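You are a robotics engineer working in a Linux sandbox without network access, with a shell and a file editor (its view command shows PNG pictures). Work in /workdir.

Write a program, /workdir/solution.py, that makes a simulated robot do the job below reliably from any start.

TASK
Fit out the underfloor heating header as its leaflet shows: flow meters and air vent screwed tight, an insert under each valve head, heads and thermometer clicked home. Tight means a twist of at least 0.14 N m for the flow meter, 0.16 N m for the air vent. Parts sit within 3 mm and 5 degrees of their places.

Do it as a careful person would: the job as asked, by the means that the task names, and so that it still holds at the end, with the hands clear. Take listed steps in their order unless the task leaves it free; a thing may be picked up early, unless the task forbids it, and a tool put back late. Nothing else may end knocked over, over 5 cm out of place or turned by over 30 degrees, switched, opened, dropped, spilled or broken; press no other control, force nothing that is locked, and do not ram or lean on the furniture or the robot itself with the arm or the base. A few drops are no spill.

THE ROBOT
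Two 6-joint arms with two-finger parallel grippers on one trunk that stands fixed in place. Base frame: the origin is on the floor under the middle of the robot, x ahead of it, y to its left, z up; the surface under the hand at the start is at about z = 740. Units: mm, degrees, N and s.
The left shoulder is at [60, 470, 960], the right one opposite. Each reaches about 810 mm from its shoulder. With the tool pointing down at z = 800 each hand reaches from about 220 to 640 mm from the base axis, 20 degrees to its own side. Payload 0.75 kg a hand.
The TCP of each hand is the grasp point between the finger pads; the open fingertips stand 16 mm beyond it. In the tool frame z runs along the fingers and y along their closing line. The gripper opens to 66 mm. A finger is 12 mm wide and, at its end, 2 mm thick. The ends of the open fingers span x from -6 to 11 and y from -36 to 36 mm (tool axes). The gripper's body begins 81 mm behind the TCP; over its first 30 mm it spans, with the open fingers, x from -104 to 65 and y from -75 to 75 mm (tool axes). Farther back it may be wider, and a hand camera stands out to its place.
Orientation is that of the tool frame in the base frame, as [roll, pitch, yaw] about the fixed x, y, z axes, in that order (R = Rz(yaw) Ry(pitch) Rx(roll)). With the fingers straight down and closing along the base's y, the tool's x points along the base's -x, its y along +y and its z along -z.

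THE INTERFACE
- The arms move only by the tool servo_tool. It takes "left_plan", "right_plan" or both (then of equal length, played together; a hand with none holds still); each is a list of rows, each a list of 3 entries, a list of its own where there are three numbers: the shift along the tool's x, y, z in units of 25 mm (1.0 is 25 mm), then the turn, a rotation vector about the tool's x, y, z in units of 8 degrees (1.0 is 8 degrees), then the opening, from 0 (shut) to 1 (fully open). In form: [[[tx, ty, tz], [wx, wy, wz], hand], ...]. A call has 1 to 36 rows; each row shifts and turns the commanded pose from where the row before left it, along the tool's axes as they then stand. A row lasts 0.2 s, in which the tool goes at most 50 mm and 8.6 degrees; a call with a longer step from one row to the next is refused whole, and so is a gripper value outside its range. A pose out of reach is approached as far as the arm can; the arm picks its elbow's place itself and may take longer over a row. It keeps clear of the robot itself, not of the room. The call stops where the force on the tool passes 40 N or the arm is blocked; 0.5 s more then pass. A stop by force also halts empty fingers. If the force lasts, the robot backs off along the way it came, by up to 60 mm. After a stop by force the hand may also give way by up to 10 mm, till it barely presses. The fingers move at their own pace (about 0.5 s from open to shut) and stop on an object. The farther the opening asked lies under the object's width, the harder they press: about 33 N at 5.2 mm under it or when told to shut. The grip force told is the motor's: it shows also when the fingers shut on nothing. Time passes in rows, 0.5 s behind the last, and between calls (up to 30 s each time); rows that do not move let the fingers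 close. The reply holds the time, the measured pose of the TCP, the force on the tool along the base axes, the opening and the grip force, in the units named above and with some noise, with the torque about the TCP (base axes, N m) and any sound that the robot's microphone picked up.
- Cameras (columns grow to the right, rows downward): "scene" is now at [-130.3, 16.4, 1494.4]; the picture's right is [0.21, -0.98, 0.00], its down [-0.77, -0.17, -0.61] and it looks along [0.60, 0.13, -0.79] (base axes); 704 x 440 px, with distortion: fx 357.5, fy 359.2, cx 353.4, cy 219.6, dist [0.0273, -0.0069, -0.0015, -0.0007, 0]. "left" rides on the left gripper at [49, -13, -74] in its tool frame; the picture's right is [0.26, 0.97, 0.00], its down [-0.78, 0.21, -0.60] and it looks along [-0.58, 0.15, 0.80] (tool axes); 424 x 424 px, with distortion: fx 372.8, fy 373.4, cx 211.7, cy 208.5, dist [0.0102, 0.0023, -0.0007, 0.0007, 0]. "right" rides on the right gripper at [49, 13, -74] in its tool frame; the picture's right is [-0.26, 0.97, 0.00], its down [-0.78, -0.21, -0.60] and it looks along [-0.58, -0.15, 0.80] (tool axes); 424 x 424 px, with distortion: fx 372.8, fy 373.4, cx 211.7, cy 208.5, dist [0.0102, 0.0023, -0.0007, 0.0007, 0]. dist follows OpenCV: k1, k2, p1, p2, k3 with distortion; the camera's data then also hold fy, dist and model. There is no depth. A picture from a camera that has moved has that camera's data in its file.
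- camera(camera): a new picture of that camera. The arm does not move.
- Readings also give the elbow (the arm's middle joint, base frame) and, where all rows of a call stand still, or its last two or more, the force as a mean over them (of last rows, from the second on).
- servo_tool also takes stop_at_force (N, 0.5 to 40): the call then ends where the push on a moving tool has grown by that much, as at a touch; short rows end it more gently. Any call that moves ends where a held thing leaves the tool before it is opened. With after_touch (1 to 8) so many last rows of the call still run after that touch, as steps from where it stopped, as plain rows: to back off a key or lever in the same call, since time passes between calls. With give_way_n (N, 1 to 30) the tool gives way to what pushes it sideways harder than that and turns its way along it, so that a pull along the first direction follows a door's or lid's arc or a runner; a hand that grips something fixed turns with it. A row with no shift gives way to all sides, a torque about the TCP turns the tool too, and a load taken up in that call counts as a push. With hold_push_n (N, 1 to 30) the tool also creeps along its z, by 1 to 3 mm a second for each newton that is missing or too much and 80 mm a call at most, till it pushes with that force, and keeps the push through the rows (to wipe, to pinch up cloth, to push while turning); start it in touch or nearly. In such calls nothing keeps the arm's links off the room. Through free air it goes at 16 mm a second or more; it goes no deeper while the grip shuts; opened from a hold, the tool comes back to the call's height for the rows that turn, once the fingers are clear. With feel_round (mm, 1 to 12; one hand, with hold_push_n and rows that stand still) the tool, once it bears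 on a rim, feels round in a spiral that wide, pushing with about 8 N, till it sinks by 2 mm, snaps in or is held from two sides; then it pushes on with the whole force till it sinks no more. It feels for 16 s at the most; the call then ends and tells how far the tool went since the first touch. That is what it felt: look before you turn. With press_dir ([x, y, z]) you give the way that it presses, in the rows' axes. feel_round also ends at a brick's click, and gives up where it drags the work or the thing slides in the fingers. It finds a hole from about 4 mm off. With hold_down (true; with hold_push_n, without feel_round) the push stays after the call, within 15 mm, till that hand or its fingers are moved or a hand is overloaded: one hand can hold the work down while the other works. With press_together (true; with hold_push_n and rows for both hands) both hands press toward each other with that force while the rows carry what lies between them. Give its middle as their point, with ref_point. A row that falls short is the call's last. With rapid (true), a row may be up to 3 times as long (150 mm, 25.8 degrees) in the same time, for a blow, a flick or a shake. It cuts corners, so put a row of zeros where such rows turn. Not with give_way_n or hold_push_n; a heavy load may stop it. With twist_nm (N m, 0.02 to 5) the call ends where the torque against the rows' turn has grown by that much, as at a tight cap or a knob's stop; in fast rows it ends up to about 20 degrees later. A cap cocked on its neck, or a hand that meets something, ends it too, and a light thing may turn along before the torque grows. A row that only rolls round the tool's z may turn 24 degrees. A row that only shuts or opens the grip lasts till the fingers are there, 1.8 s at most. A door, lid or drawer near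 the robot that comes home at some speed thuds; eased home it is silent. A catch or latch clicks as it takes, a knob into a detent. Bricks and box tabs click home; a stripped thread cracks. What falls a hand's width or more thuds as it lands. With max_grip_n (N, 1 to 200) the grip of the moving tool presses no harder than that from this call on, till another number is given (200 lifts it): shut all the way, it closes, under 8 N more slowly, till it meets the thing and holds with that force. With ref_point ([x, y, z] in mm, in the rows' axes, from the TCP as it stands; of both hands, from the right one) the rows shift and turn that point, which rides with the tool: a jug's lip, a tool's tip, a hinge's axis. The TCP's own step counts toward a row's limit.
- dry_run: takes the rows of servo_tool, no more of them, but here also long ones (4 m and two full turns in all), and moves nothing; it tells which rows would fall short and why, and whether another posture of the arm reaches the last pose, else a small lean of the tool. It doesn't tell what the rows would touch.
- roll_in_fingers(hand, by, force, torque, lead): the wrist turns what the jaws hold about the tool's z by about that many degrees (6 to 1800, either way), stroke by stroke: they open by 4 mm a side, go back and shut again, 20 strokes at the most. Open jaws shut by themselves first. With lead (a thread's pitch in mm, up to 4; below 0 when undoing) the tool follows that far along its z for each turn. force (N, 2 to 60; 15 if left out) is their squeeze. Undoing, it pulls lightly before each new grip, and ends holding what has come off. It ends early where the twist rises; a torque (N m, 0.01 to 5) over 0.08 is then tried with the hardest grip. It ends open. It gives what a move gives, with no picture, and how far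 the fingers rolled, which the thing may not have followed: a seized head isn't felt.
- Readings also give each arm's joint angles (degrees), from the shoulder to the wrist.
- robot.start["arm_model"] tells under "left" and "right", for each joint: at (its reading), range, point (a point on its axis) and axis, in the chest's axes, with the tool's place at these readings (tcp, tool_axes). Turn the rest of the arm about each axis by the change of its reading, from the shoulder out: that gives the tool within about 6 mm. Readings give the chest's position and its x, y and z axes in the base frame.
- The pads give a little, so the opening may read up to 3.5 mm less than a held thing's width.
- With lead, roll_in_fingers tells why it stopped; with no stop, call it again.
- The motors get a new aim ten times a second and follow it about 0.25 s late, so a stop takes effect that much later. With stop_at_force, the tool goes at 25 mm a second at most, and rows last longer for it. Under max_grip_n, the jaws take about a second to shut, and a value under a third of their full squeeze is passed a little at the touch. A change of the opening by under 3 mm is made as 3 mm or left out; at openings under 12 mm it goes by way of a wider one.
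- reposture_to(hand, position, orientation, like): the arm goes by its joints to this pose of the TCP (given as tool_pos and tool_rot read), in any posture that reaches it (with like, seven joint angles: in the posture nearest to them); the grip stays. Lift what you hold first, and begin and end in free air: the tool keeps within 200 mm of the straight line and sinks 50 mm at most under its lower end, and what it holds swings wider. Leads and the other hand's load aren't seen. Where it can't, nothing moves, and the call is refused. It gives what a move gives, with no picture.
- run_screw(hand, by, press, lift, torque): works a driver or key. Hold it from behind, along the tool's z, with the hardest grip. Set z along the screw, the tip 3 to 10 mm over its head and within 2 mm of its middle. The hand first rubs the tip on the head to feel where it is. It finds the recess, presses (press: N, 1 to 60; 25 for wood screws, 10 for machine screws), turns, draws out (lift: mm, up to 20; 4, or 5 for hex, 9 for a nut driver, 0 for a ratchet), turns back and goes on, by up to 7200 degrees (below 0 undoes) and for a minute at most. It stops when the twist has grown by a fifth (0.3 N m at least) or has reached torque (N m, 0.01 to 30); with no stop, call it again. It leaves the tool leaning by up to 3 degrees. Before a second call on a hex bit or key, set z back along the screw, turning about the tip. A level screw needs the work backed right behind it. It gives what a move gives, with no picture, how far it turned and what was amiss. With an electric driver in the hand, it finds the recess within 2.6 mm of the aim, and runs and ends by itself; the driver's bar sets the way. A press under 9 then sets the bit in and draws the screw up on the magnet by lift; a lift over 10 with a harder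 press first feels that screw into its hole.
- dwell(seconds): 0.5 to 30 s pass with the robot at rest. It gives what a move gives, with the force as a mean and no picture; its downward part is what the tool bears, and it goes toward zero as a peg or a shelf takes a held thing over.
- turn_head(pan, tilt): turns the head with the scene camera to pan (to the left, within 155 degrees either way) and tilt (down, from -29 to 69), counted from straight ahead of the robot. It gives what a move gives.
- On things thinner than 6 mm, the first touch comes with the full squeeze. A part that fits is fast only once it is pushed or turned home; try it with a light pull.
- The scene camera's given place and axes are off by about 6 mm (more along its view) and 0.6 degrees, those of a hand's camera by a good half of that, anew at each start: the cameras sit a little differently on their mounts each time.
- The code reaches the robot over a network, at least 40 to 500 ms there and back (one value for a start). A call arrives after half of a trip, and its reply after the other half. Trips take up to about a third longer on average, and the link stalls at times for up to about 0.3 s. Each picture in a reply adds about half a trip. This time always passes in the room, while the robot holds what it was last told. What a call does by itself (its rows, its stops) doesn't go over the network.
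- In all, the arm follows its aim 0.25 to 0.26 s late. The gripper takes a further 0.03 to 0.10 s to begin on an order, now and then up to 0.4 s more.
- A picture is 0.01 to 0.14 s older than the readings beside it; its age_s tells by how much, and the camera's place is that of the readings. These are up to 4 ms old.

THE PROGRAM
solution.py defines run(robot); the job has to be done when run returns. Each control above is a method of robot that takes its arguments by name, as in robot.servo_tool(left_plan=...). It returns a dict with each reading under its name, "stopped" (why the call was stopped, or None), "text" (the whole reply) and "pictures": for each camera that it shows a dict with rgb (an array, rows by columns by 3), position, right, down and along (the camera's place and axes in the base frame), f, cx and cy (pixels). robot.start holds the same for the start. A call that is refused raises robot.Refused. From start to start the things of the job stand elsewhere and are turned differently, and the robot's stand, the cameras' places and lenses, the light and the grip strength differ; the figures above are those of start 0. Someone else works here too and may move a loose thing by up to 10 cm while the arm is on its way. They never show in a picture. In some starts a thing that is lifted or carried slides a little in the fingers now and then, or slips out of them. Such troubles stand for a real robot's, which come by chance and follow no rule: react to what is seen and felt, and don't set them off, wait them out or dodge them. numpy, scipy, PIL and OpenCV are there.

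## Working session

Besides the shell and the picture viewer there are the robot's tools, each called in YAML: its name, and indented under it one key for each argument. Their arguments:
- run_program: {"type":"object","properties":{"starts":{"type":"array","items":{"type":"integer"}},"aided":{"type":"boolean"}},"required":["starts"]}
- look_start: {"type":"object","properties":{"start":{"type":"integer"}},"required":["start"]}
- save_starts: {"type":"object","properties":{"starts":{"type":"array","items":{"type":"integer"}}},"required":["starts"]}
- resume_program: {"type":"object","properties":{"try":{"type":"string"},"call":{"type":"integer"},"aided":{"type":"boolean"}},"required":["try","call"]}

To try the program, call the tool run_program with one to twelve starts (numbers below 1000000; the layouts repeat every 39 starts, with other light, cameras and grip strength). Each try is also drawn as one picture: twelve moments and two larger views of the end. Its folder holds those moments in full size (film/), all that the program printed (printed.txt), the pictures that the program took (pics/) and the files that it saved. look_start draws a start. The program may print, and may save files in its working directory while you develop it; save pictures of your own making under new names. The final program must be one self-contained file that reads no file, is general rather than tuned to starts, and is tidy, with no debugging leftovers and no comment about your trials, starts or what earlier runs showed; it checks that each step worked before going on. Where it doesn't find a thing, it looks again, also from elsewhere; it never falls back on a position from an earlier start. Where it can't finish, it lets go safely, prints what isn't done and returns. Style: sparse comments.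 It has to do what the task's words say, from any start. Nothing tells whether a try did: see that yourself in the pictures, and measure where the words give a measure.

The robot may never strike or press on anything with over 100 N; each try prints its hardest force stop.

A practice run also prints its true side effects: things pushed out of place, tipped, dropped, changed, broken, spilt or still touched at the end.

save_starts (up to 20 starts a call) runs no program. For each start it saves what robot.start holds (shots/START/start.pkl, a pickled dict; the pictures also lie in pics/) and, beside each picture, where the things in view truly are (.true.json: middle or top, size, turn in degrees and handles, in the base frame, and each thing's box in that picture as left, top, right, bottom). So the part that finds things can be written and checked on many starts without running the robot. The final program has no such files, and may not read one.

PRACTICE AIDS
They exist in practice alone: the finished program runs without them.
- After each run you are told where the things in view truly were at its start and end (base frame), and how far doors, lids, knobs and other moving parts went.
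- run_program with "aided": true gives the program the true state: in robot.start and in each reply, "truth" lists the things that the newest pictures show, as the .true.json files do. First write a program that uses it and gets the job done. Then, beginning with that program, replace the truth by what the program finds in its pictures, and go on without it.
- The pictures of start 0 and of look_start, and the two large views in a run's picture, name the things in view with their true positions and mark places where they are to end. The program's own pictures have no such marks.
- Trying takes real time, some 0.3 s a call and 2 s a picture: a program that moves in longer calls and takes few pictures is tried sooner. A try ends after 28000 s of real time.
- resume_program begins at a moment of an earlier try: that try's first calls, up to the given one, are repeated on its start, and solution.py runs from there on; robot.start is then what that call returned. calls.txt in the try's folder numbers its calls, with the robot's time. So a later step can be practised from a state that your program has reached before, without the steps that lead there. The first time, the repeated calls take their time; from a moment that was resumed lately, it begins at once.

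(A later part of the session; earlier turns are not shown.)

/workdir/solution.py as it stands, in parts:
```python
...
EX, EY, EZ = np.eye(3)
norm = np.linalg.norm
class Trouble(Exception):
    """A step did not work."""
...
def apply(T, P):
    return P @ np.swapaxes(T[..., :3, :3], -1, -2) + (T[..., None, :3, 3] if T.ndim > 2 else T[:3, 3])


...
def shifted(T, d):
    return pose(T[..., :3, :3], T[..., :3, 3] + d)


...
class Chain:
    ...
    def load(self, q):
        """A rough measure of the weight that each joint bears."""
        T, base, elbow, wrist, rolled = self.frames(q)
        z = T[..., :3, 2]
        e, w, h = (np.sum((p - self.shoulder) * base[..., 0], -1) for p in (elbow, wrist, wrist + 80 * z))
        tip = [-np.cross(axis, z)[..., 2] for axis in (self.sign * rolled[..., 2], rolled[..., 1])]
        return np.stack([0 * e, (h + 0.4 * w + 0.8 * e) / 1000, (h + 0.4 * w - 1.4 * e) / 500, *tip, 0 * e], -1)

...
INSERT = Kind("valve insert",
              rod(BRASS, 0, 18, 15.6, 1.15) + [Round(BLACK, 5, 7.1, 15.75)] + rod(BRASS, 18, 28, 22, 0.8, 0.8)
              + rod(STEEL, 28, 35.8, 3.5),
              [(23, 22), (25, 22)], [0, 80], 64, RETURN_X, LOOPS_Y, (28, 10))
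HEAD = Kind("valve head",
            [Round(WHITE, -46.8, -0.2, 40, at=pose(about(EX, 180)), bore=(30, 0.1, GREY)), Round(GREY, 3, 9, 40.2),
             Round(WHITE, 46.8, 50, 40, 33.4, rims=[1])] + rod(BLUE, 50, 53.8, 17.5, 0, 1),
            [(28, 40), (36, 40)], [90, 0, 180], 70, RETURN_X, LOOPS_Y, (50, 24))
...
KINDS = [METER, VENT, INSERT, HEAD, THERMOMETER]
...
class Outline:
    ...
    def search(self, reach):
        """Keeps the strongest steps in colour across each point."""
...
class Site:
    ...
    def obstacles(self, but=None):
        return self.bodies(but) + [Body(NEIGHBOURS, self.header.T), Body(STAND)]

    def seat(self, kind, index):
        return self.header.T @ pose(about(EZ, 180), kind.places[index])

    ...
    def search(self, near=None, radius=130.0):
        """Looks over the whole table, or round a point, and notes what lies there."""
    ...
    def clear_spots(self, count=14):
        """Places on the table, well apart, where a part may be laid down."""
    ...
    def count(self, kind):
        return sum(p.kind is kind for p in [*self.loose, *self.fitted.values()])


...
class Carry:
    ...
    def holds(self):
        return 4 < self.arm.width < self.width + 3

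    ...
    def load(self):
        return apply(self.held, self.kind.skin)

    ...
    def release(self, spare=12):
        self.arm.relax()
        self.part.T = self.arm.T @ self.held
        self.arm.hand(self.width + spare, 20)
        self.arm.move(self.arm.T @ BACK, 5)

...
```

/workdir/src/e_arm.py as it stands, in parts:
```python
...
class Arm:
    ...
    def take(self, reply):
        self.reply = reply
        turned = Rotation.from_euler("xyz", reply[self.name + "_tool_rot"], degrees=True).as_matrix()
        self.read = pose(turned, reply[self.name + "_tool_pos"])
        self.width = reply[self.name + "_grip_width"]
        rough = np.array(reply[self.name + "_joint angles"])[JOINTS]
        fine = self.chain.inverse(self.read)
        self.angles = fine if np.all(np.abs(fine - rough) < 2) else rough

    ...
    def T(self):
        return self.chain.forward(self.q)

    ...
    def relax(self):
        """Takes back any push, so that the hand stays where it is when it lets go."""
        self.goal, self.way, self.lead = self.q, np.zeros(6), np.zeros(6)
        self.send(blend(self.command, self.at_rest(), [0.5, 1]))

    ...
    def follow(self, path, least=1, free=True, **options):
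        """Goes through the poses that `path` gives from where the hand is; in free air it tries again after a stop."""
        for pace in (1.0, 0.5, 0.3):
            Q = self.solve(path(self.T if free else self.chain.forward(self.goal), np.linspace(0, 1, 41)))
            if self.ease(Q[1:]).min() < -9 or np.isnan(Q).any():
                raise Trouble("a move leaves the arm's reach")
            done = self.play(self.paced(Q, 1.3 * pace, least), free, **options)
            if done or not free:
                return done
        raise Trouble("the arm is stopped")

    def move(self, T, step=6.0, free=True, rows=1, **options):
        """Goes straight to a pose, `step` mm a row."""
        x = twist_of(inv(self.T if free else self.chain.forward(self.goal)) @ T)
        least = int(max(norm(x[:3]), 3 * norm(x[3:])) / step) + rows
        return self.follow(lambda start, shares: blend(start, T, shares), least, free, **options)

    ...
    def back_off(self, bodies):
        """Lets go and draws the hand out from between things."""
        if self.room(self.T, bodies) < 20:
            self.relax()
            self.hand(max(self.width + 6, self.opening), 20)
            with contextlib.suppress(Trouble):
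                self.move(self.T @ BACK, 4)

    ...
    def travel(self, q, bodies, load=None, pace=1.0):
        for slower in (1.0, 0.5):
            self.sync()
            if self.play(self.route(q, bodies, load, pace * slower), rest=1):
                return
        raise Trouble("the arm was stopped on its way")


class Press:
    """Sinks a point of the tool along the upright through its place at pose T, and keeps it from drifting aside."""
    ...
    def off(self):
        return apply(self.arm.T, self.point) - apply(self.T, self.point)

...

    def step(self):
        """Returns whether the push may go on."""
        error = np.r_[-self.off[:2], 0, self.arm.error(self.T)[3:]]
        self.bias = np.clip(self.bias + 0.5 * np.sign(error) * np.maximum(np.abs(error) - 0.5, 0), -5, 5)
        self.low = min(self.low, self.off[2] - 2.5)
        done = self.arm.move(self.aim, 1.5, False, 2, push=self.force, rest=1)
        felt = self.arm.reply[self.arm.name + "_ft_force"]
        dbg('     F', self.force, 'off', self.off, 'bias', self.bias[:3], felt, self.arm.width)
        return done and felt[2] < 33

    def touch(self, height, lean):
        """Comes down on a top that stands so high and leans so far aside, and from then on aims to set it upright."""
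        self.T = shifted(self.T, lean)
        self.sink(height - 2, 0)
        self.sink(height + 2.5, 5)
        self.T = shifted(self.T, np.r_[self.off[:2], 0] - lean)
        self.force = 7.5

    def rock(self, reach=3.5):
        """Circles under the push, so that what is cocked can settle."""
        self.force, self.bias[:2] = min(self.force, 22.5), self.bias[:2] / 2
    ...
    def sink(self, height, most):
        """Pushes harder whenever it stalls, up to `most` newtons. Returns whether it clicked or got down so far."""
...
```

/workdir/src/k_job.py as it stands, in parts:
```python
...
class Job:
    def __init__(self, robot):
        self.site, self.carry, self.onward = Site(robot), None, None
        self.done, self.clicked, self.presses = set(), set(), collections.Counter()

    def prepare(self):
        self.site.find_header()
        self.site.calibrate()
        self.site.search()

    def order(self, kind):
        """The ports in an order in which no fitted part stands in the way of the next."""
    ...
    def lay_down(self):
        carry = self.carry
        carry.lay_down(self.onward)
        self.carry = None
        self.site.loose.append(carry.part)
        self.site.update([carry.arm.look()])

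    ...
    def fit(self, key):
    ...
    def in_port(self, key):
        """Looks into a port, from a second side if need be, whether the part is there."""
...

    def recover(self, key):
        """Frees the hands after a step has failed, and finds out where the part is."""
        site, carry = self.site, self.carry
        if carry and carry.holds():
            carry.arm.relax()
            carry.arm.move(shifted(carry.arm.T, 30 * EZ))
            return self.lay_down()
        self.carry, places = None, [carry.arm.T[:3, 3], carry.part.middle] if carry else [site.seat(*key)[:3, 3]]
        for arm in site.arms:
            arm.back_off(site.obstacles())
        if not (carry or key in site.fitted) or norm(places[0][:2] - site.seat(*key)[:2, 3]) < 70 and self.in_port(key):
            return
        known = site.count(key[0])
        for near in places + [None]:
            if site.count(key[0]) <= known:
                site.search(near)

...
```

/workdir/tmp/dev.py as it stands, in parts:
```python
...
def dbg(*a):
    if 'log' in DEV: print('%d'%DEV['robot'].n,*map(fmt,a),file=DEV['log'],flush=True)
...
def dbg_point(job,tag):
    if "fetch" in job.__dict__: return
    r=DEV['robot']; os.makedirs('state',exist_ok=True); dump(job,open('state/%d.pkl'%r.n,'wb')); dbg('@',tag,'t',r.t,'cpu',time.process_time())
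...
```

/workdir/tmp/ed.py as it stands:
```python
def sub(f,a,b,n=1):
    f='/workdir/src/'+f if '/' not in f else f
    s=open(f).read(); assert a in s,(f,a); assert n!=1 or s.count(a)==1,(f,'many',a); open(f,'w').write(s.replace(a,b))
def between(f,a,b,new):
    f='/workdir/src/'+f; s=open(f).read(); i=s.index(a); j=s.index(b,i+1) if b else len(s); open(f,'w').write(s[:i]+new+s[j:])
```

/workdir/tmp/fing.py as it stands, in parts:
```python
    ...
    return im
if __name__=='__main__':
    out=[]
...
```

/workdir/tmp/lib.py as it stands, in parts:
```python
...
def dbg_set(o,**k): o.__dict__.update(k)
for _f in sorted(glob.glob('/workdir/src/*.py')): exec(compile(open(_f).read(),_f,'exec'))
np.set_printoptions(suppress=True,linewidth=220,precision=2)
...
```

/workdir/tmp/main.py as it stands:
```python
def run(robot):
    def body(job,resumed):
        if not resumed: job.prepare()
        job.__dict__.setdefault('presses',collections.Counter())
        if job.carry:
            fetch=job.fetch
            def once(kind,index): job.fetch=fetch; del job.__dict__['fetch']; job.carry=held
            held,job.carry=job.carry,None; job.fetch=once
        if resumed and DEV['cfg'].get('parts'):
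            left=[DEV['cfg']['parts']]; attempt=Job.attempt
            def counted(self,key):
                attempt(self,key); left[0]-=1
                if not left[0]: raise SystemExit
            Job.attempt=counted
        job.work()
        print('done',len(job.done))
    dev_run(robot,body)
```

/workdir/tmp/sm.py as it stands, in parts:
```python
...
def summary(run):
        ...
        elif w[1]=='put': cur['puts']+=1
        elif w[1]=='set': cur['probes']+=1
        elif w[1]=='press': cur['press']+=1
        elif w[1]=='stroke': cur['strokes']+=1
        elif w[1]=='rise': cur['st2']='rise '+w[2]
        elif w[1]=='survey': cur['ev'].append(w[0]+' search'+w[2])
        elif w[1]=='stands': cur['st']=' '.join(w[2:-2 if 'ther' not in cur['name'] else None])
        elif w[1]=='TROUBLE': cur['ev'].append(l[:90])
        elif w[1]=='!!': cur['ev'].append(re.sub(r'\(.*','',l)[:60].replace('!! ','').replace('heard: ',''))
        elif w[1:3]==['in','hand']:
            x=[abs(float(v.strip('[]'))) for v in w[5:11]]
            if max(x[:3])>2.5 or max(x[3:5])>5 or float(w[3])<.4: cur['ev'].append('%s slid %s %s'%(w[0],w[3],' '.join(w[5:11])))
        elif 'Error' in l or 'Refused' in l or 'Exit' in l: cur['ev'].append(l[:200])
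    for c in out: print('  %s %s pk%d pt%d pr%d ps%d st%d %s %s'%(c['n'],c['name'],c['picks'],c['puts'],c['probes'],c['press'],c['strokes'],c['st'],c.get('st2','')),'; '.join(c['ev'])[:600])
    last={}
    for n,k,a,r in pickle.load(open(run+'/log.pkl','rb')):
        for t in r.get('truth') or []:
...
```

```bash
cd /workdir && export OMP_NUM_THREADS=1 OPENBLAS_NUM_THREADS=1 && cat > tmp/e1.py <<'E'
exec(open('/workdir/tmp/ed.py').read())
sub('e_arm.py','''            if done or not free:
                return done''','''            if done or not free or not self.overloaded:
                return done''')
sub('e_arm.py','''                return
        raise Trouble("the arm was stopped on its way")''','''                return
            if not self.overloaded:
                break
        raise Trouble("the arm was stopped on its way")''')
sub('e_arm.py','''        self.reply = reply
''','''        self.reply, self.overloaded = reply, "force" in str(reply.get("stopped"))
''')
sub('e_arm.py','''    def step(self):
        """Returns whether the push may go on."""
        error = np.r_[-self.off[:2], 0, self.arm.error(self.T)[3:]]
        self.bias = np.clip(self.bias + 0.5 *''','''    def step(self, gain=0.5):
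        """Returns whether the push may go on."""
        error = np.r_[-self.off[:2], 0, self.arm.error(self.T)[3:]]
        gain /= 1 + self.force / 20
        self.bias = np.clip(self.bias + gain *''')
sub('e_arm.py','''        self.force = 7.5

''','''        self.force = 7.5
        self.step(0)

''')
between('k_job.py','    def recover(',None,'''    def free_hands(self):
        """Lays down what is held and draws the hands clear. Returns where a part may have been lost."""
        carry = self.carry
        if carry:
            carry.arm.relax()
            if carry.holds() and carry.arm.opening == 0:
                carry.arm.move(shifted(carry.arm.T, 30 * EZ))
                self.lay_down()
                return []
        self.carry, places = None, [carry.arm.T[:3, 3], carry.part.middle] if carry else []
        for arm in self.site.arms:
            arm.back_off(self.site.obstacles())
        return places

    def recover(self, key):
        """Finds out where a part is after a step has failed."""
        site, port = self.site, self.site.seat(*key)[:3, 3]
        places = self.free_hands() or [port] * (key in site.fitted)
        if not places or norm(places[0][:2] - port[:2]) < 70 and self.in_port(key):
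            return
        known = site.count(key[0])
        for near in places + [None]:
            if site.count(key[0]) <= known:
                site.search(near)

    def attempt(self, key):
        for tries in range(5):
            try:
                dbg('==', key[0].name, key[1])
                dbg_point(self, 'begin')
                if tries or self.carry:
                    self.recover(key)
                self.fit(key)
                return self.done.add(key)
            except self.faults as trouble:
                print("%s %d: %s" % (key[0].name, key[1] + 1, trouble))
                dbg('TROUBLE', trouble, '' if isinstance(trouble, Trouble) else traceback.format_exc())
        with contextlib.suppress(*self.faults):
            self.recover(key)

    def work(self):
        for kind in KINDS * 2:
            for index in self.order(kind) if any(k is kind for k, _ in self.undone()) else ():
                if (kind, index) not in self.done and (kind is not HEAD or (INSERT, index) in self.done):
                    self.attempt((kind, index))

    def undone(self):
        return [(kind, i) for kind in KINDS for i in range(len(kind.places)) if (kind, i) not in self.done]

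    def finish(self):
        for step in (self.free_hands, self.let_go, self.site.park):
            with contextlib.suppress(*self.faults):
                step()
        for kind, index in self.undone():
            print("Not done: %s %d" % (kind.name, index + 1))
        if not self.undone():
            print("The header is fitted out.")

    def let_go(self):
        """Lowers a part that could not be laid down neatly, until it bears on something."""
        if self.carry:
            arm = self.carry.arm
            with contextlib.suppress(*self.faults):
                spot = min(self.site.clear_spots(), key=lambda s: norm(s - arm.T[:3, 3]))
                arm.move(shifted(arm.T, (spot - arm.T[:3, 3]) * [1, 1, 0]))
                arm.move(shifted(arm.T, (spot[2] + 8 - apply(arm.T, self.carry.load())[:, 2].min()) * EZ), 4)
            Press(arm, arm.T, np.zeros(3)).sink(-100, 2.5)
            self.carry.release()


def run(robot):
    job = Job(robot)
    try:
        job.prepare()
        job.work()
    except job.faults as trouble:
        print("Stopped:", trouble)
    job.finish()
''')
sub('k_job.py','''collections.Counter()
''','''collections.Counter()

    @property
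    def faults(self):
        return Trouble, self.site.robot.Refused, ValueError, IndexError
''')
E
python3 tmp/e1.py; python3 - <<'E'
import re
s=open('/workdir/tmp/main.py').read()
s=s.replace("        job.work()\n        print('done',len(job.done))\n","        job.work()\n        job.finish()\n")
open('/workdir/tmp/main.py','w').write(s)
E
cat > build.py <<'E'
import glob,sys,re
def source(extra=()):
    s='\n\n'.join(open(f).read() for f in sorted(glob.glob('/workdir/src/*.py'))+list(extra))
    if not extra: s=re.sub(r'(?m)^ *(dbg|snap|dbg_set|dbg_point)\(.*\n','',s)
    return s
if __name__=='__main__':
    open('/workdir/solution.py','w').write(source(sys.argv[1:]))
E
python3 build.py && python3 -c "import solution" && grep -n "dbg\|snap(" solution.py; python3 -m pyflakes solution.py 2>&1 | head; python3 build.py tmp/dev.py tmp/main.py && python3 -c "import solution"; cat src/g_find.py
```

```text
python3.13: No module named pyflakes
# ---------------------------------------------------------------- finding loose things

# material: log brightness, warmth and purpleness as against the table, and their spreads
TONES = {
    TABLE: (-0.1, 0.03, 0.0, 0.28, 0.07, 0.035), BRASS: (-0.2, 1.25, -0.55, 0.4, 0.33, 0.18),
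    BORE: (-1.2, 2.1, -0.8, 0.5, 0.6, 0.35), STEEL: (0.2, 0.39, -0.03, 0.48, 0.2, 0.08),
    RED: (-0.25, 1.4, 0.92, 0.35, 0.3, 0.25), BLUE: (-0.27, -0.6, 0.14, 0.36, 0.27, 0.09),
    WOOD: (0.05, 0.82, -0.16, 0.45, 0.1, 0.05), WHITE: (0.72, 0.29, -0.01, 0.27, 0.08, 0.035),
    GREY: (0.0, 0.29, -0.01, 0.33, 0.09, 0.04), BLACK: (-0.8, 0.28, 0.0, 0.5, 0.14, 0.06),
    GLASS: (0.33, 0.28, 0.01, 0.22, 0.1, 0.06), PAPER: (0.6, 0.33, -0.02, 0.45, 0.12, 0.06),
    HAND: (-0.8, 0.35, -0.01, 0.4, 0.12, 0.05), MAT: (-0.1, 0.29, -0.39, 0.28, 0.08, 0.05),
    OTHER: (0.0, 0.5, 0.0, 0.9, 0.7, 0.45),
}
TONE = np.array([TONES[m] for m in sorted(TONES)], np.float32)
TONE_AXES = np.array([[1 / 3, 1, 1], [1 / 3, 0, -2], [1 / 3, -1, 1]], np.float32)
TABLE_TONE = np.array([4.5, -0.19, -0.02], np.float32)


class Evidence:
    """How much better each material explains a view's colours than the things known to be there, from -1 to 1."""

    def __init__(self, view, bodies):
        self.view, shape = view, tuple((view.size[::-1] + 1) // 2)
        uv = 2.0 * grid(range(shape[0]), range(shape[1]))[:, ::-1]
        depth, stuff, _, _ = (x.reshape(shape) for x in view.cast(bodies, uv))
        self.depth = cv2.erode(np.where(stuff == OTHER, 0, depth).astype(np.float32), np.ones((3, 3)))
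        tone = np.log(view.rgb[::2, ::2] + 4) @ TONE_AXES - TABLE_TONE
        for reach in (0.3, 0.15):
            table = (stuff == TABLE) & np.all(np.abs(tone) < [3 * reach, reach, 0.1], -1)
            if table.sum() > 300:
                tone -= np.median(tone[table], 0)
        likely = -3.5 * np.log1p(np.square((tone[:, :, None] - TONE[:, :3]) / TONE[:, 3:]).sum(-1) / 4)
        likely -= np.log(TONE[:, 3:]).sum(1)
        known = np.dstack([cv2.dilate((stuff == m).astype(np.uint8), np.ones((3, 3))) > 0 for m in range(len(TONE))])
        known[..., BRASS] |= known[..., STEEL] | known[..., BORE]
        known[..., [TABLE, MAT]] = True
        usual = np.maximum(np.where(known, likely, -99).max(-1), likely[..., OTHER] - 1)
        self.gain = np.tanh((likely - np.maximum(usual, likely[..., WOOD])[..., None]) / 3)
        self.gain[..., WOOD] = np.tanh((likely[..., WOOD] - np.maximum(usual, likely[..., BRASS])) / 3)
        self.gain[..., TABLE] = -self.gain[..., [BRASS, RED, BLUE, WHITE, GLASS, BLACK]].max(-1)

    def at(self, P, stuff):
        """The gain at these points, and how much it counts."""
        X = (P - self.view.eye) @ self.view.T[:3, :3]
        uv, distance = self.view.pixels(X), norm(X, axis=-1)
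        u, v = np.moveaxis(np.clip(np.round(uv / 2), 0, np.array(self.depth.shape[::-1]) - 1).astype(int), -1, 0)
        shown = self.view.inside(uv) & (X[..., 2] > 20) & (distance < self.depth[v, u] + 6)
        return self.gain[v, u, stuff], shown * np.minimum(self.view.f[0] / distance, 1.5) ** 2

    def sees(self, P, rim=0):
        X = (P - self.view.eye) @ self.view.T[:3, :3]
        return self.view.inside(self.view.pixels(X), -rim) & (X[..., 2] > 20)


def fused(proofs, P, stuff):
    gain, weight = np.moveaxis([proof.at(P, stuff) for proof in proofs], 1, 0)
    return (gain * weight).sum(0) / (weight.sum(0) + 0.02)


def likeness(kind, poses, proofs, stuff=None):
    """How well the colours suit a part (or that material) at each pose, from -1 to 1, and how much of it is seen."""
    middles, axes = apply(poses, kind.middle[None])[:, 0], poses[:, :3, 2]
    total, seen, best = np.zeros((3, len(poses)))
    for proof in proofs:
        i = np.flatnonzero(proof.sees(middles, 90))
        to = unit(proof.view.eye - middles[i])
        y = unit(np.cross(axes[i], to))
        k = np.round(angle(axes[i], to) / 10).astype(int)
        P = middles[i, None] + kind.sides[0][k] @ np.stack([np.cross(y, axes[i]), y, axes[i]], 1)
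        gain, weight = proof.at(P, kind.sides[1][k] if stuff is None else stuff)
        total[i] += (gain * weight).mean(1)
        seen[i] += weight.mean(1)
        best[i] = np.maximum(best[i], (weight > 0).mean(1))
    return np.array([total / (seen + 0.02), best])


def refit(part, proofs, others, doubt=4.0, rise=2.5, lean=6.0):
    """Fits a part that is off by about `doubt` mm in the best views of it, and rates the result."""
    ring = part.middle + 12 * heading(np.arange(0, 360, 60))
    views = [p.view for p in sorted(proofs, key=lambda p: -p.at(ring, 0)[1].sum())[:3] if p.sees(part.middle, 20)]
    part.quality = 0.0
    if views:
        scale = min(v.f[0] / norm(v.eye - part.middle) for v in views)
        passes = [(r, r * 0.6) for r in (18, 10, 6) if r < 2.5 * doubt * scale] + [(4, 2.2), (3, 1.5)]
        agreement = fit(part, views, others, (doubt, doubt, rise, lean, lean, 2 * lean), passes, pose(None, part.middle))[0]
        like, shown = likeness(part.kind, part.T[None], proofs)[:, 0]
        part.quality = (like + 1.5 * min(agreement, 0.65)) / 2 * min(shown / 0.65, 1)
    return part


def candidates(kind, proofs, spots, others, count):
    """The likeliest parts of a kind that lie on these spots."""
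    colours = np.argsort(-np.bincount(kind.sides[1].ravel()))[:1 + (kind is THERMOMETER)]
    poses, found = [], []
    for tilt in kind.rests:
        height = apply(kind.resting(tilt), kind.middle)
        seeds = spots[np.max([fused(proofs, spots + height, m) for m in colours], 0) > 0.15]
        yaws = np.arange(0, 360 if tilt % 180 else 1, 15.0)
        poses.append(kind.resting(tilt, yaws[:, None], seeds[None]).reshape(-1, 4, 4))
    poses = np.concatenate(poses)
    like, shown = np.concatenate([likeness(kind, p, proofs) for p in np.array_split(poses, len(poses) // 4000 + 1)], 1)
    scores, middles = like * np.minimum(shown / 0.65, 1), apply(poses, kind.middle[None])[:, 0]
    while len(found) < count and scores.max(initial=0) > 0.25:
        here = norm(middles - middles[scores.argmax()], axis=1) < 0.8 * kind.width
        tried, local = [], np.where(here, scores, -1)
        while local.max() > 0.7 * scores.max() and len(tried) < 4:
            T = poses[local.argmax()]
            local[angle(poses[:, :3, 2], T[:3, 2]) < 35] = -1
            tried.append(refit(Part(kind, T), proofs, others))
        found.append(max(tried, key=lambda part: part.quality))
        scores[here] = -1
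    return found


def overlap(a, b):
    core = apply(a.T, np.linspace(0.2, 0.8, 5)[:, None] * a.kind.length * EZ)
    return gaps(core, [b]).min() < 2


def find_parts(proofs, spots, others):
    """All parts on these spots; where two claim the same place, the better and larger one wins."""
    found, parts = [p for kind in KINDS for p in candidates(kind, proofs, spots, others, len(kind.places) + 3)], []
    for part in sorted(found, key=lambda p: -p.quality * p.kind.sides[2].max() ** 0.3):
        if part.quality > 0.5 and not any(overlap(part, p) or overlap(p, part) for p in parts):
            parts.append(part)
    return parts


def read_dial(part, proofs, others):
    """Turns a thermometer's x axis to its blue triangle, if that is seen."""
    P = grid(span(18, 0.5), span(18, 0.5), [part.kind.length])
    P = P[norm(P[:, :2], axis=1) < 18]
    above = [p for p in proofs if angle(p.view.eye - part.middle, part.axis) < 72 and p.sees(part.middle)]
    blue = P[fused(above, apply(part.T, P), BLUE) > 0.3] if above else []
    if len(blue) > 30:
        dial = Body(part.pieces + [TRIANGLE], spun(part.T, bearing(np.median(blue, 0))))
        view = min((p.view for p in above), key=lambda v: norm(v.eye - part.middle))
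        face = dial.T @ pose(None, part.kind.length * EZ)
        fit(dial, [view], others, (0.5, 0.5, 0.5, 0.5, 0.5, 8), ((6, 4), (4, 2.5), (3, 1.5)), face)
        part.T = spun(part.T, bearing(dial.T[:3, 0] @ part.T[:3, :3]))


def find_blocks(proofs, frame, others):
    """The wooden blocks on the table."""
    xs, ys = np.arange(-250, 260, 3.0), span(470, 3.0)
    P = apply(frame, grid(xs, ys, [20]))
    mask = (fused(proofs, P, WOOD) > 0.2) & (gaps(P - 12 * EZ, others[:2]) > 2)
    mask = cv2.morphologyEx(mask.reshape(len(xs), -1).astype(np.uint8), cv2.MORPH_OPEN, np.ones((5, 5)))
    count, labels = cv2.connectedComponents(mask)
    found = [(0.25, None)] * len(BLOCKS)
    for label in range(1, count):
        cells = np.argwhere(labels == label)
        (x, y), size, yaw = cv2.minAreaRect((3.0 * cells + [xs[0], ys[0]]).astype(np.float32))
        for k, pieces in enumerate(BLOCKS):
            full = np.ptp(pieces[0].corners, axis=0)[:2]
            if 0.4 < 9 * len(cells) / full.prod() < 1.4:
                block = Body(pieces, frame @ pose(about(EZ, yaw + 90 * (size[0] > size[1])), [x, y, 0]))
                views = [p.view for p in proofs if p.sees(block.T[:3, 3], 30)]
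                agreement = fit(block, views, others, (10, 10, 1, 0.3, 0.3, 8), ((16, 10), (8, 5), (5, 3), (3, 1.5)))[0]
                found[k] = max(found[k], (agreement, block), key=lambda f: f[0])
    return [block for _, block in found if block]
```

run_program:
  starts: [15,24,3,9]
  aided: true

```text
start 15: the program ran to its end; ended at 3627 s after 1535 calls; force stops 30, the hardest at 40 N; side effects: none; picture: runs/026_start15/film.png
truly, at the start (base frame, mm): valve insert middle [710.0, 271.0, 758.0], turned 146.0 degrees; valve insert middle [599.0, 134.0, 758.0], turned -102.0 degrees; valve insert middle [487.0, 58.0, 758.0], turned -162.0 degrees; flow meter middle [468.0, 259.0, 753.0], turned 160.0 degrees; valve head middle [434.0, -241.0, 760.0], turned -116.0 degrees; flow meter middle [422.0, 126.0, 753.0], turned 68.0 degrees; valve head middle [450.0, -64.0, 760.0], turned 26.0 degrees; flow meter middle [497.0, 178.0, 753.0], turned -71.0 degrees; valve head middle [434.0, -383.0, 760.0], turned -148.0 degrees; air vent middle [563.0, -379.0, 756.0], turned -45.0 degrees; thermometer middle [412.0, -140.0, 755.0], turned -48.0 degrees; drilled block middle [577.0, 238.0, 750.0], turned -90.0 degrees; drilled block middle [657.0, -285.0, 751.0], turned -90.0 degrees
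truly, at the end (base frame, mm): valve insert middle [565.0, 0.0, 822.0], turned 119.0 degrees; valve insert middle [566.0, 55.0, 822.0], turned -74.0 degrees; flow meter middle [649.0, 0.0, 844.0], turned 124.0 degrees; valve head middle [565.0, -55.0, 837.0], turned -120.0 degrees; flow meter middle [649.0, 55.0, 844.0], turned 128.0 degrees; valve head middle [565.0, 0.0, 837.0], turned -161.0 degrees; flow meter middle [649.0, -55.0, 844.0], turned -102.0 degrees; valve head middle [565.0, 55.0, 837.0], turned -131.0 degrees; air vent middle [649.0, -125.0, 844.0], turned -170.0 degrees; thermometer middle [565.0, -125.0, 821.0], turned -90.0 degrees; small flush button middle [502.0, 490.0, 752.0], turned -90.0 degrees; button bezel middle [497.0, 601.0, 746.0], turned -90.0 degrees; large flush button middle [577.0, 490.0, 752.0], turned -90.0 degrees; red tray middle [562.0, -580.0, 752.0], turned -90.0 degrees; drilled block middle [577.0, 238.0, 750.0], turned -90.0 degrees; black bridge middle [582.0, 595.0, 748.0], turned -90.0 degrees
truly, parts that move: bench vice screw bar turns from 0 (shut) to 200 (open) degrees: 0 at the start, 0 to 0 on the way, 0 at the end
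air vent 1: the air vent is not seen in its port
The header is fitted out.

start 24: the program ran to its end; ended at 3093 s after 1349 calls; force stops 12, the hardest at 40 N; side effects: none; picture: runs/026_start24/film.png
truly, at the start (base frame, mm): valve insert middle [411.0, 171.0, 758.0], turned -174.0 degrees; valve insert middle [472.0, 218.0, 758.0], turned 114.0 degrees; valve insert middle [401.0, -17.0, 758.0], turned 91.0 degrees; flow meter middle [494.0, 133.0, 753.0], turned 76.0 degrees; valve head middle [504.0, -232.0, 760.0], turned -81.0 degrees; flow meter middle [413.0, 110.0, 753.0], turned -25.0 degrees; valve head middle [489.0, -107.0, 760.0], turned -126.0 degrees; flow meter middle [703.0, 303.0, 753.0], turned -95.0 degrees; valve head middle [423.0, -280.0, 760.0], turned -91.0 degrees; air vent middle [543.0, -315.0, 756.0], turned -148.0 degrees; thermometer middle [566.0, -396.0, 755.0], turned -58.0 degrees; drilled block middle [577.0, 188.0, 750.0], turned -90.0 degrees; drilled block middle [657.0, -335.0, 751.0], turned -90.0 degrees
truly, at the end (base frame, mm): valve insert middle [565.0, 5.0, 822.0], turned 172.0 degrees; valve insert middle [565.0, -51.0, 822.0], turned 142.0 degrees; flow meter middle [649.0, 5.0, 844.0], turned 164.0 degrees; valve head middle [565.0, -105.0, 837.0], turned -103.0 degrees; flow meter middle [649.0, -50.0, 844.0], turned -136.0 degrees; valve head middle [565.0, -50.0, 837.0], turned -109.0 degrees; flow meter middle [649.0, -105.0, 844.0], turned 172.0 degrees; valve head middle [565.0, 5.0, 837.0], turned -160.0 degrees; air vent middle [649.0, -175.0, 844.0], turned -121.0 degrees; thermometer middle [565.0, -175.0, 821.0], turned -90.0 degrees; small flush button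 middle [502.0, 440.0, 752.0], turned -90.0 degrees; button bezel middle [497.0, 551.0, 746.0], turned -90.0 degrees; large flush button middle [577.0, 440.0, 752.0], turned -90.0 degrees; black bridge middle [582.0, 545.0, 748.0], turned -90.0 degrees; blue push rod middle [667.0, 446.0, 781.0], turned -90.0 degrees; drilled block middle [577.0, 188.0, 750.0], turned -90.0 degrees
The header is fitted out.

start 3: the program ran to its end; ended at 2434 s after 1118 calls; force stops 1, the hardest at 40 N; side effects: none; picture: runs/026_start3/film.png
truly, at the start (base frame, mm): valve insert middle [685.0, 273.0, 758.0], turned -145.0 degrees; valve insert middle [331.0, 75.0, 758.0], turned -90.0 degrees; valve insert middle [386.0, -138.0, 758.0], turned -145.0 degrees; flow meter middle [383.0, 8.0, 753.0], turned -115.0 degrees; valve head middle [720.0, -269.0, 760.0], turned -76.0 degrees; flow meter middle [652.0, 385.0, 753.0], turned -63.0 degrees; valve head middle [361.0, -85.0, 760.0], turned 2.0 degrees; flow meter middle [321.0, 156.0, 753.0], turned 126.0 degrees; valve head middle [424.0, -211.0, 760.0], turned -55.0 degrees; air vent middle [332.0, -219.0, 756.0], turned 143.0 degrees; thermometer middle [528.0, -312.0, 753.0], turned 103.0 degrees; drilled block middle [538.0, -237.0, 751.0], turned -92.0 degrees; red tray middle [462.0, -530.0, 752.0], turned -90.0 degrees; drilled block middle [477.0, 288.0, 750.0], turned -90.0 degrees
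truly, at the end (base frame, mm): valve insert middle [465.0, 50.0, 822.0], turned -110.0 degrees; flow meter middle [549.0, -5.0, 844.0], turned -108.0 degrees; valve head middle [465.0, -5.0, 837.0], turned -57.0 degrees; flow meter middle [549.0, 105.0, 844.0], turned 97.0 degrees; valve head middle [465.0, 50.0, 837.0], turned -165.0 degrees; flow meter middle [549.0, 50.0, 844.0], turned 101.0 degrees; valve head middle [465.0, 105.0, 837.0], turned -104.0 degrees; air vent middle [549.0, -75.0, 844.0], turned -108.0 degrees; thermometer middle [465.0, -75.0, 821.0], turned -90.0 degrees; small flush button middle [402.0, 540.0, 752.0], turned -90.0 degrees; red tray middle [462.0, -530.0, 752.0], turned -90.0 degrees; drilled block middle [477.0, 288.0, 750.0], turned -90.0 degrees; large flush button middle [477.0, 540.0, 752.0], turned -90.0 degrees; button bezel middle [397.0, 651.0, 746.0], turned -90.0 degrees; drilled block middle [538.0, -236.0, 751.0], turned -92.0 degrees; black bridge middle [482.0, 645.0, 748.0], turned -90.0 degrees
truly, parts that move: bench vice screw bar turns from 0 (shut) to 200 (open) degrees: 0 at the start, 0 to 0 on the way, 0 at the end; bench vice jaw slides from 0 (shut) to 80 (open) mm: 0 at the start, 0 to 0 on the way, 0 at the end; press tool jaw turns from 0 (shut) to 85 (open) degrees: -0 at the start, -0 to -0 on the way, -0 at the end
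The header is fitted out.

start 9: the program ran to its end; ended at 2713 s after 1090 calls; force stops 1, the hardest at 40 N; side effects: none; picture: runs/026_start9/film.png
truly, at the start (base frame, mm): valve insert middle [274.0, 277.0, 758.0], turned -24.0 degrees; valve insert middle [342.0, 271.0, 759.0], turned -31.0 degrees; valve insert middle [525.0, 292.0, 758.0], turned -8.0 degrees; flow meter middle [542.0, 388.0, 753.0], turned -36.0 degrees; valve head middle [376.0, -228.0, 760.0], turned -16.0 degrees; flow meter middle [311.0, 169.0, 753.0], turned -132.0 degrees; valve head middle [600.0, -200.0, 760.0], turned 165.0 degrees; flow meter middle [553.0, 491.0, 753.0], turned 127.0 degrees; valve head middle [286.0, -31.0, 760.0], turned 159.0 degrees; air vent middle [363.0, -155.0, 756.0], turned -45.0 degrees; thermometer middle [537.0, -286.0, 755.0], turned 18.0 degrees; drilled block middle [395.0, 361.0, 750.0], turned -89.0 degrees; leaflet middle [671.0, 70.0, 873.0], turned -90.0 degrees; drilled block middle [507.0, -185.0, 751.0], turned -90.0 degrees
truly, at the end (base frame, mm): valve insert middle [415.0, 155.0, 822.0], turned -2.0 degrees; valve insert middle [415.0, 100.0, 822.0], turned -91.0 degrees; valve insert middle [415.0, 44.0, 822.0], turned 60.0 degrees; flow meter middle [499.0, 100.0, 844.0], turned 63.0 degrees; valve head middle [415.0, 155.0, 837.0], turned -100.0 degrees; flow meter middle [499.0, 45.0, 844.0], turned 118.0 degrees; valve head middle [415.0, 45.0, 837.0], turned -67.0 degrees; flow meter middle [499.0, 155.0, 844.0], turned 88.0 degrees; valve head middle [415.0, 100.0, 837.0], turned -100.0 degrees; air vent middle [499.0, -25.0, 844.0], turned -100.0 degrees; thermometer middle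 [415.0, -25.0, 821.0], turned -90.0 degrees; drilled block middle [395.0, 361.0, 750.0], turned -89.0 degrees; red tray middle [412.0, -480.0, 752.0], turned -90.0 degrees; small flush button middle [352.0, 590.0, 752.0], turned -90.0 degrees; large flush button middle [427.0, 590.0, 752.0], turned -90.0 degrees; blue push rod middle [517.0, 596.0, 781.0], turned -90.0 degrees
truly, parts that move: press tool jaw turns from 0 (shut) to 85 (open) degrees: -0 at the start, -0 to -0 on the way, -0 at the end; press tool start button slides from 0 (shut) to 4 (open) mm: -0 at the start, -0 to -0 on the way, -0 at the end; bench vice jaw slides from 0 (shut) to 80 (open) mm: 0 at the start, 0 to 0 on the way, 0 at the end
The header is fitted out.
```

```bash
cd /workdir; cp solution.py tmp/sol_026.py; sed -i "s/\.replace('!! ','')/.replace('!! ','').replace(' stopped in row ','S')/" tmp/sm.py; python3 tmp/sm.py 026 | cut -c1-230
```

```text
026_start15
  19 calibrated left 7 [0.5 0.3 -0.1 -0.7 -3.5 -1.7] [617.6 -33.3 738.9 0.0 0.0 -0.3]
  40 calibrated right 7 [-0.4 0.3 -0.2 0.8 -3.3 -1.1] [619.7 -30.8 738.8 0.0 0.0 -0.1]
  1535 END t 3627.20 cpu 100.56
  64 mete0 pk1 pt0 pr1 ps0 st43 0.54 [-0.3 -0.1 0.2] tilt 0.35 rise 0.44 120S3 ; 136S17 ; 170S18 ; 180S4 ; 204S9 ; 222S12 ; 230S8 ; 236S8 ; 264S4 
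  312 mete1 pk1 pt0 pr1 ps0 st79 0.53 [-0.1 -0.0 -0.3] tilt 0.11 rise 0.33 316 search3; 392S3 ; 404S11 ; 410S6 ; 428S10 ; 434S12 ; 454S10 ; 466S10 ; 526S10 ; 534S5 ; 547S11 ; 557S11 ; 571S10 ; 585S10 ; 591S10 ; 601S10 ; 625S10 ; 6
  729 mete2 pk2 pt1 pr1 ps0 st32 0.57 [-0.2 -0.1 -0.4] tilt 0.10 rise 0.32 801S16 ; 841S16 
  939 vent0 pk1 pt0 pr1 ps0 st0 0.29 [0.3 0.0 3.2] tilt 0.35  974 TROUBLE the air vent is not seen in its port 
  974 vent0 pk0 pt0 pr0 ps0 st20 0.54 [0.2 0.0 -0.4] tilt 0.22 rise 0.47 977 search1
  1077 inse2 pk1 pt0 pr1 ps1 st0 0.34 [0.0 0.1 0.0] tilt 0.73  1092 slid 0.29 [-3.1 -0.4 2.4 -0.6 0.1 -0.0]; 1094 slid 0.32 [4.7 -0.4 -1.9 -1.3 4.5 -0.1]; 1140S21 
  1148 inse1 pk1 pt0 pr1 ps1 st0 0.47 [-0.0 -0.0 -0.2] tilt 0.31  
  1218 inse0 pk1 pt0 pr1 ps1 st0 0.43 [-0.1 -0.0 0.2] tilt 1.05  
  1282 head0 pk1 pt0 pr1 ps1 st0 0.57 [-0.4 -0.2 0.2] tilt 0.25  1335 snap
  1343 head1 pk1 pt0 pr1 ps1 st0 0.50 [-0.1 0.1 -0.1] tilt 0.08  1400 snap
  1408 head2 pk1 pt0 pr1 ps1 st0 0.56 [-0.3 -0.2 -0.3] tilt 0.28  1466 snap
  1474 ther0 pk1 pt0 pr1 ps1 st0 0.67 [0.3 0.4 -0.5] tilt 0.49 spin 0.09  1526 snap
  true: hea z837 t0 hea z837 t0 hea z837 t0 ins z822 t0 ins z822 t0 ins z822 t0 met z844 t0 met z844 t0 met z844 t0 the z821 t0 y-90 ven z844 t0
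026_start24
  19 calibrated left 7 [-0.6 -0.0 0.1 1.8 0.6 -2.0] [603.9 -81.7 740.0 0.0 0.0 -0.3]
  36 calibrated right 7 [1.1 -0.0 0.0 -2.1 -1.7 1.4] [609.5 -76.8 739.9 0.0 0.0 0.4]
  1349 END t 3092.70 cpu 114.73
  65 mete0 pk1 pt0 pr1 ps0 st57 0.51 [-0.2 -0.1 0.2] tilt 0.30 rise 0.40 111S7 ; 165S10 ; 175S8 ; 195S11 ; 247S8 ; 265S13 ; 289S3 ; 299S11 
  367 mete1 pk2 pt1 pr1 ps0 st25 0.58 [-0.1 -0.2 -0.2] tilt 0.16 rise 0.20 371 search3; 472S17 ; 532S18 
  554 mete2 pk2 pt1 pr1 ps0 st24 0.52 [-0.3 -0.2 0.0] tilt 0.17 rise 0.41 569 slid 0.63 [2.9 0.2 -0.2 0.1 -1.6 -0.0]
  727 vent0 pk1 pt0 pr1 ps0 st17 0.44 [0.1 -0.3 0.0] tilt 0.13 rise 0.24 770S8 ; 794S11 
  854 inse1 pk1 pt0 pr1 ps1 st0 0.39 [0.0 0.0 -0.3] tilt 0.64  
  919 inse2 pk2 pt1 pr1 ps1 st0 0.36 [-0.1 0.1 -0.4] tilt 0.18  
  1014 inse0 pk1 pt0 pr1 ps1 st0 0.34 [-0.1 0.0 -0.2] tilt 0.76  
  1088 head0 pk1 pt0 pr1 ps1 st0 0.46 [-0.3 0.2 -0.1] tilt 0.19  1143 snap
  1151 head1 pk1 pt0 pr1 ps1 st0 0.55 [-0.2 -0.3 0.4] tilt 0.31  1207 snap
  1215 head2 pk1 pt0 pr1 ps1 st0 0.52 [-0.2 -0.4 -0.0] tilt 0.30  1218 search3; 1279 snap
  1287 ther0 pk1 pt0 pr1 ps1 st0 0.61 [0.4 0.4 -0.3] tilt 0.76 spin -0.06  1340 snap
  true: hea z837 t0 hea z837 t1 hea z837 t0 ins z822 t0 ins z822 t0 ins z822 t0 met z844 t0 met z844 t0 met z844 t0 the z821 t1 y-90 ven z844 t0
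026_start3
  19 calibrated left 7 [0.7 0.2 -0.4 -3.5 -1.1 -1.5] [513.7 25.5 741.1 0.0 0.0 0.1]
  36 calibrated right 7 [0.8 0.4 -0.3 -3.6 1.3 -1.7] [506.1 15.9 740.0 0.0 0.0 -0.6]
  1118 END t 2434.00 cpu 146.36
  68 mete2 pk1 pt0 pr1 ps0 st22 0.55 [0.2 -0.2 0.1] tilt 0.07 rise 0.38 158S12 
  218 mete1 pk1 pt0 pr1 ps0 st18 0.47 [-0.4 -0.1 0.1] tilt 0.44 rise 0.22 
  344 mete0 pk2 pt1 pr1 ps0 st18 0.50 [-0.5 -0.2 0.3] tilt 0.53 rise 0.22 
  489 vent0 pk1 pt0 pr1 ps0 st15 0.39 [0.1 0.1 -0.5] tilt 0.20 rise 0.19 
  603 inse2 pk1 pt0 pr1 ps1 st0 0.48 [0.0 0.1 -0.1] tilt 0.18  
  679 inse1 pk1 pt0 pr1 ps1 st0 0.44 [-0.0 -0.1 -0.1] tilt 0.42  693 slid 0.39 [-2.4 -0.1 0.6 0.2 -2.7 -0.0]
  747 inse0 pk1 pt0 pr1 ps1 st0 0.38 [-0.0 0.0 -0.5] tilt 0.60  751 search3
  820 head0 pk1 pt0 pr1 ps2 st0 0.60 [-0.1 0.1 0.4] tilt 0.44  900 snap
  909 head1 pk1 pt0 pr1 ps1 st0 0.61 [0.1 -0.1 -0.1] tilt 0.42  914 search3; 971 snap
  980 head2 pk2 pt1 pr1 ps1 st0 0.63 [0.0 -0.1 0.4] tilt 0.83  1051 snap
  1059 ther0 pk1 pt0 pr1 ps1 st0 0.64 [0.3 0.4 -0.5] tilt 0.48 spin 0.50  1109 snap
  true: hea z837 t0 hea z837 t0 hea z837 t0 ins z822 t0 ins z822 t0 ins z822 t0 met z844 t0 met z844 t0 met z844 t0 the z821 t0 y-90 ven z844 t0
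026_start9
  20 calibrated left 7 [-0.5 -0.0 0.1 2.0 0.7 -3.6] [452.8 67.0 739.3 0.0 0.0 -0.2]
  37 calibrated right 7 [-0.6 0.1 -0.1 0.9 1.6 0.4] [454.2 68.7 739.7 0.0 0.0 -0.1]
  1090 END t 2712.90 cpu 181.15
  72 mete2 pk1 pt0 pr1 ps0 st18 0.47 [-0.3 -0.1 -0.2] tilt 0.29 rise 0.28 89 slid 0.73 [0.1 0.1 -3.7 -0.4 -0.7 -0.0]
  199 mete1 pk2 pt1 pr1 ps0 st18 0.47 [-0.4 -0.1 -0.1] tilt 0.25 rise 0.48 
  345 mete0 pk1 pt0 pr1 ps0 st18 0.49 [-0.4 -0.0 0.1] tilt 0.25 rise 0.34 
  470 vent0 pk1 pt0 pr1 ps0 st18 0.38 [0.1 0.0 -0.0] tilt 0.10 rise 0.24 
  593 inse2 pk1 pt0 pr1 ps1 st0 0.37 [0.0 -0.1 0.0] tilt 0.93  598 search3
  668 inse1 pk1 pt0 pr1 ps1 st0 0.44 [-0.0 0.0 -0.3] tilt 0.43  729S5 
  735 inse0 pk1 pt0 pr1 ps1 st0 0.41 [-0.1 -0.0 -0.1] tilt 0.34  
  807 head0 pk1 pt0 pr1 ps1 st0 0.62 [-0.2 -0.0 0.0] tilt 0.22  861 snap
  869 head1 pk1 pt0 pr1 ps1 st0 0.50 [-0.4 -0.1 0.5] tilt 1.28  927 snap
  935 head2 pk2 pt1 pr1 ps1 st0 0.61 [0.0 0.1 0.5] tilt 1.36  939 search3; 962 slid 0.37 [4.0 -0.1 -0.5 0.3 -2.4 0.0]; 1021 snap
  1029 ther0 pk1 pt0 pr1 ps1 st0 0.65 [0.3 0.4 -0.5] tilt 0.50 spin 0.02  1081 snap
  true: hea z837 t1 hea z837 t0 hea z837 t0 ins z822 t0 ins z822 t0 ins z822 t0 met z844 t0 met z844 t0 met z844 t0 the z821 t0 y-90 ven z844 t0
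```

```bash
cd /workdir && grep -h " rise " runs/026*/log.txt | cut -c1-100; awk '$1>=440 && $1<=489' runs/026_start3/log.txt | grep "stroke\|stands" | cut -c1-120; awk '$1>=575 && $1<=603' runs/026_start3/log.txt | grep "stroke\|stands" | cut -c1-120
```

```text
289   rise 0.14 [0.2 0.2 0.2 0.2 0.3 0.3]
311   rise 0.44 [0.2 0.2 0.2 0.2 0.3 0.3 0.6]
728   rise 0.33 [0.1 0.1 0.1 0.1 0.2 0.4]
938   rise 0.32 [0.2 0.2 0.3 0.3 0.5 0.6]
1076   rise 0.47 [0.4 0.3 0.4 0.6 0.8]
366   rise 0.40 [0.2 0.2 0.2 0.2 0.3 0.6]
553   rise 0.20 [0.3 0.2 0.3 0.3 0.4]
726   rise 0.41 [0.3 0.3 0.3 0.3 0.6 0.7]
853   rise 0.24 [0.1 0.1 0.2 0.3 0.4]
217   rise 0.38 [0.2 0.2 0.2 0.1 0.5 0.5 0.5]
343   rise 0.22 [0.3 0.3 0.3 0.3 0.6 0.5]
488   rise 0.22 [0.4 0.4 0.4 0.4 0.5 0.6]
602   rise 0.19 [0.2 0.2 0.2 0.2 0.4]
198   rise 0.28 [0.3 0.3 0.3 0.4 0.6 0.6]
344   rise 0.48 [0.3 0.3 0.3 0.3 0.7 0.7]
469   rise 0.34 [0.3 0.3 0.3 0.3 0.6 0.6]
592   rise 0.24 [0.3 0.2 0.2 0.2 0.5 0.5]
443     stroke 24.60 83.52 0.38 [-22.1 8.9 1.5] [-0.8 -0.3 0.6] [0.3 -0.2 -0.0]
446    stands 0.47 [-0.2 0.0 1.6] tilt 0.39 spin 108.44
449     stroke 24.40 84.02 0.35 [-22.9 9.9 1.1] [-0.3 -0.5 -0.3] [0.3 -0.2 0.9]
453     stroke 24.60 84.26 0.38 [-21.8 8.3 1.9] [0.2 -0.4 0.5] [0.3 0.3 -0.1]
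457     stroke 24.40 83.97 0.43 [-23.4 9.7 0.5] [-0.4 0.6 -0.4] [0.2 -0.4 0.8]
460    stands 0.49 [-0.4 0.0 0.6] tilt 0.44 spin 108.47
463     stroke 24.60 83.75 0.60 [-21.2 9.0 0.9] [-0.4 0.0 -0.3] [0.4 -0.5 0.7]
467     stroke 24.40 83.91 0.45 [-14.9 5.8 1.8] [0.8 0.8 0.3] [0.5 1.0 -0.7]
471     stroke 24.40 83.65 0.58 [-20.3 7.2 0.6] [0.0 -0.0 0.3] [0.6 0.9 -0.6]
474    stands 0.48 [-0.4 -0.1 0.3] tilt 0.48 spin 108.50
477     stroke 24.40 84.21 0.57 [-20.9 8.5 1.8] [-0.6 1.0 -0.0] [0.1 1.7 -0.4]
481     stroke 24.40 83.38 0.64 [-21.4 8.7 1.9] [0.7 -0.2 0.8] [0.3 1.9 -0.8]
485     stroke 24.40 84.27 0.51 [-19.9 7.0 0.9] [-0.2 -0.9 -0.3] [0.2 1.3 -0.1]
488    stands 0.50 [-0.5 -0.2 0.3] tilt 0.53 spin 108.53
577     stroke 30.80 84.11 0.15 [-12.9 -16.3 0.7] [-0.8 -0.4 -1.6] [-0.0 0.4 1.6]
581     stroke 30.80 83.96 0.25 [-8.2 -13.3 -0.1] [0.7 0.8 1.0] [-1.9 0.7 -1.1]
585     stroke 31.10 84.80 0.20 [-12.2 -15.9 1.7] [-0.3 0.2 0.3] [-1.2 0.5 -0.5]
588    stands 0.41 [0.2 0.1 -0.3] tilt 0.17 spin -108.92
591     stroke 31.10 83.70 0.46 [-13.9 -16.1 2.5] [-0.3 0.3 0.0] [-0.3 0.4 -0.7]
595     stroke 30.80 84.20 0.35 [-12.8 -16.1 2.4] [-0.2 -0.1 0.6] [-1.8 0.5 -0.8]
599     stroke 31.10 84.27 0.35 [-12.2 -15.3 1.8] [0.5 -0.5 -0.4] [-0.8 0.3 -0.3]
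602    stands 0.39 [0.1 0.1 -0.5] tilt 0.20 spin -109.11
```

```bash
cd /workdir && python3 - <<'E'
import pickle
for run,a0,a1,name in (('026_start3',455,489,'meter'),('026_start3',570,603,'vent')):
    o=[]
    for n,k,a,r in pickle.load(open('/workdir/runs/%s/log.pkl'%run,'rb')):
        if a0<=n<=a1:
            t=[t for t in r.get('truth') or [] if name in t['name'] and t['centre'][2]>840]
            t=sorted(t,key=lambda t:-t['centre'][1])[:1]
            for x in t: o.append('%d:%d'%(n,x['yaw']))
    print(' '.join(o))
E
```

```text
455:-124 456:-125 457:151 458:151 459:151 460:151 461:151 462:151 463:97 464:97 465:97 466:97 467:97 468:97 469:97 470:97 471:97 472:97 473:97 474:97 475:97 476:97 477:97 478:97 479:97 480:97 481:97 482:97 483:97 484:97 485:97 486:97 487:97 488:97 489:97
570:-72 571:-155 572:-155 573:-155 574:-155 575:-155 576:-156 577:120 578:120 579:120 580:120 581:34 582:34 583:34 584:33 585:-53 586:-53 587:-53 588:-53 589:-53 590:-53 591:-108 592:-108 593:-108 594:-108 595:-108 596:-108 597:-108 598:-108 599:-108 600:-108 601:-108 602:-108 603:-108
```

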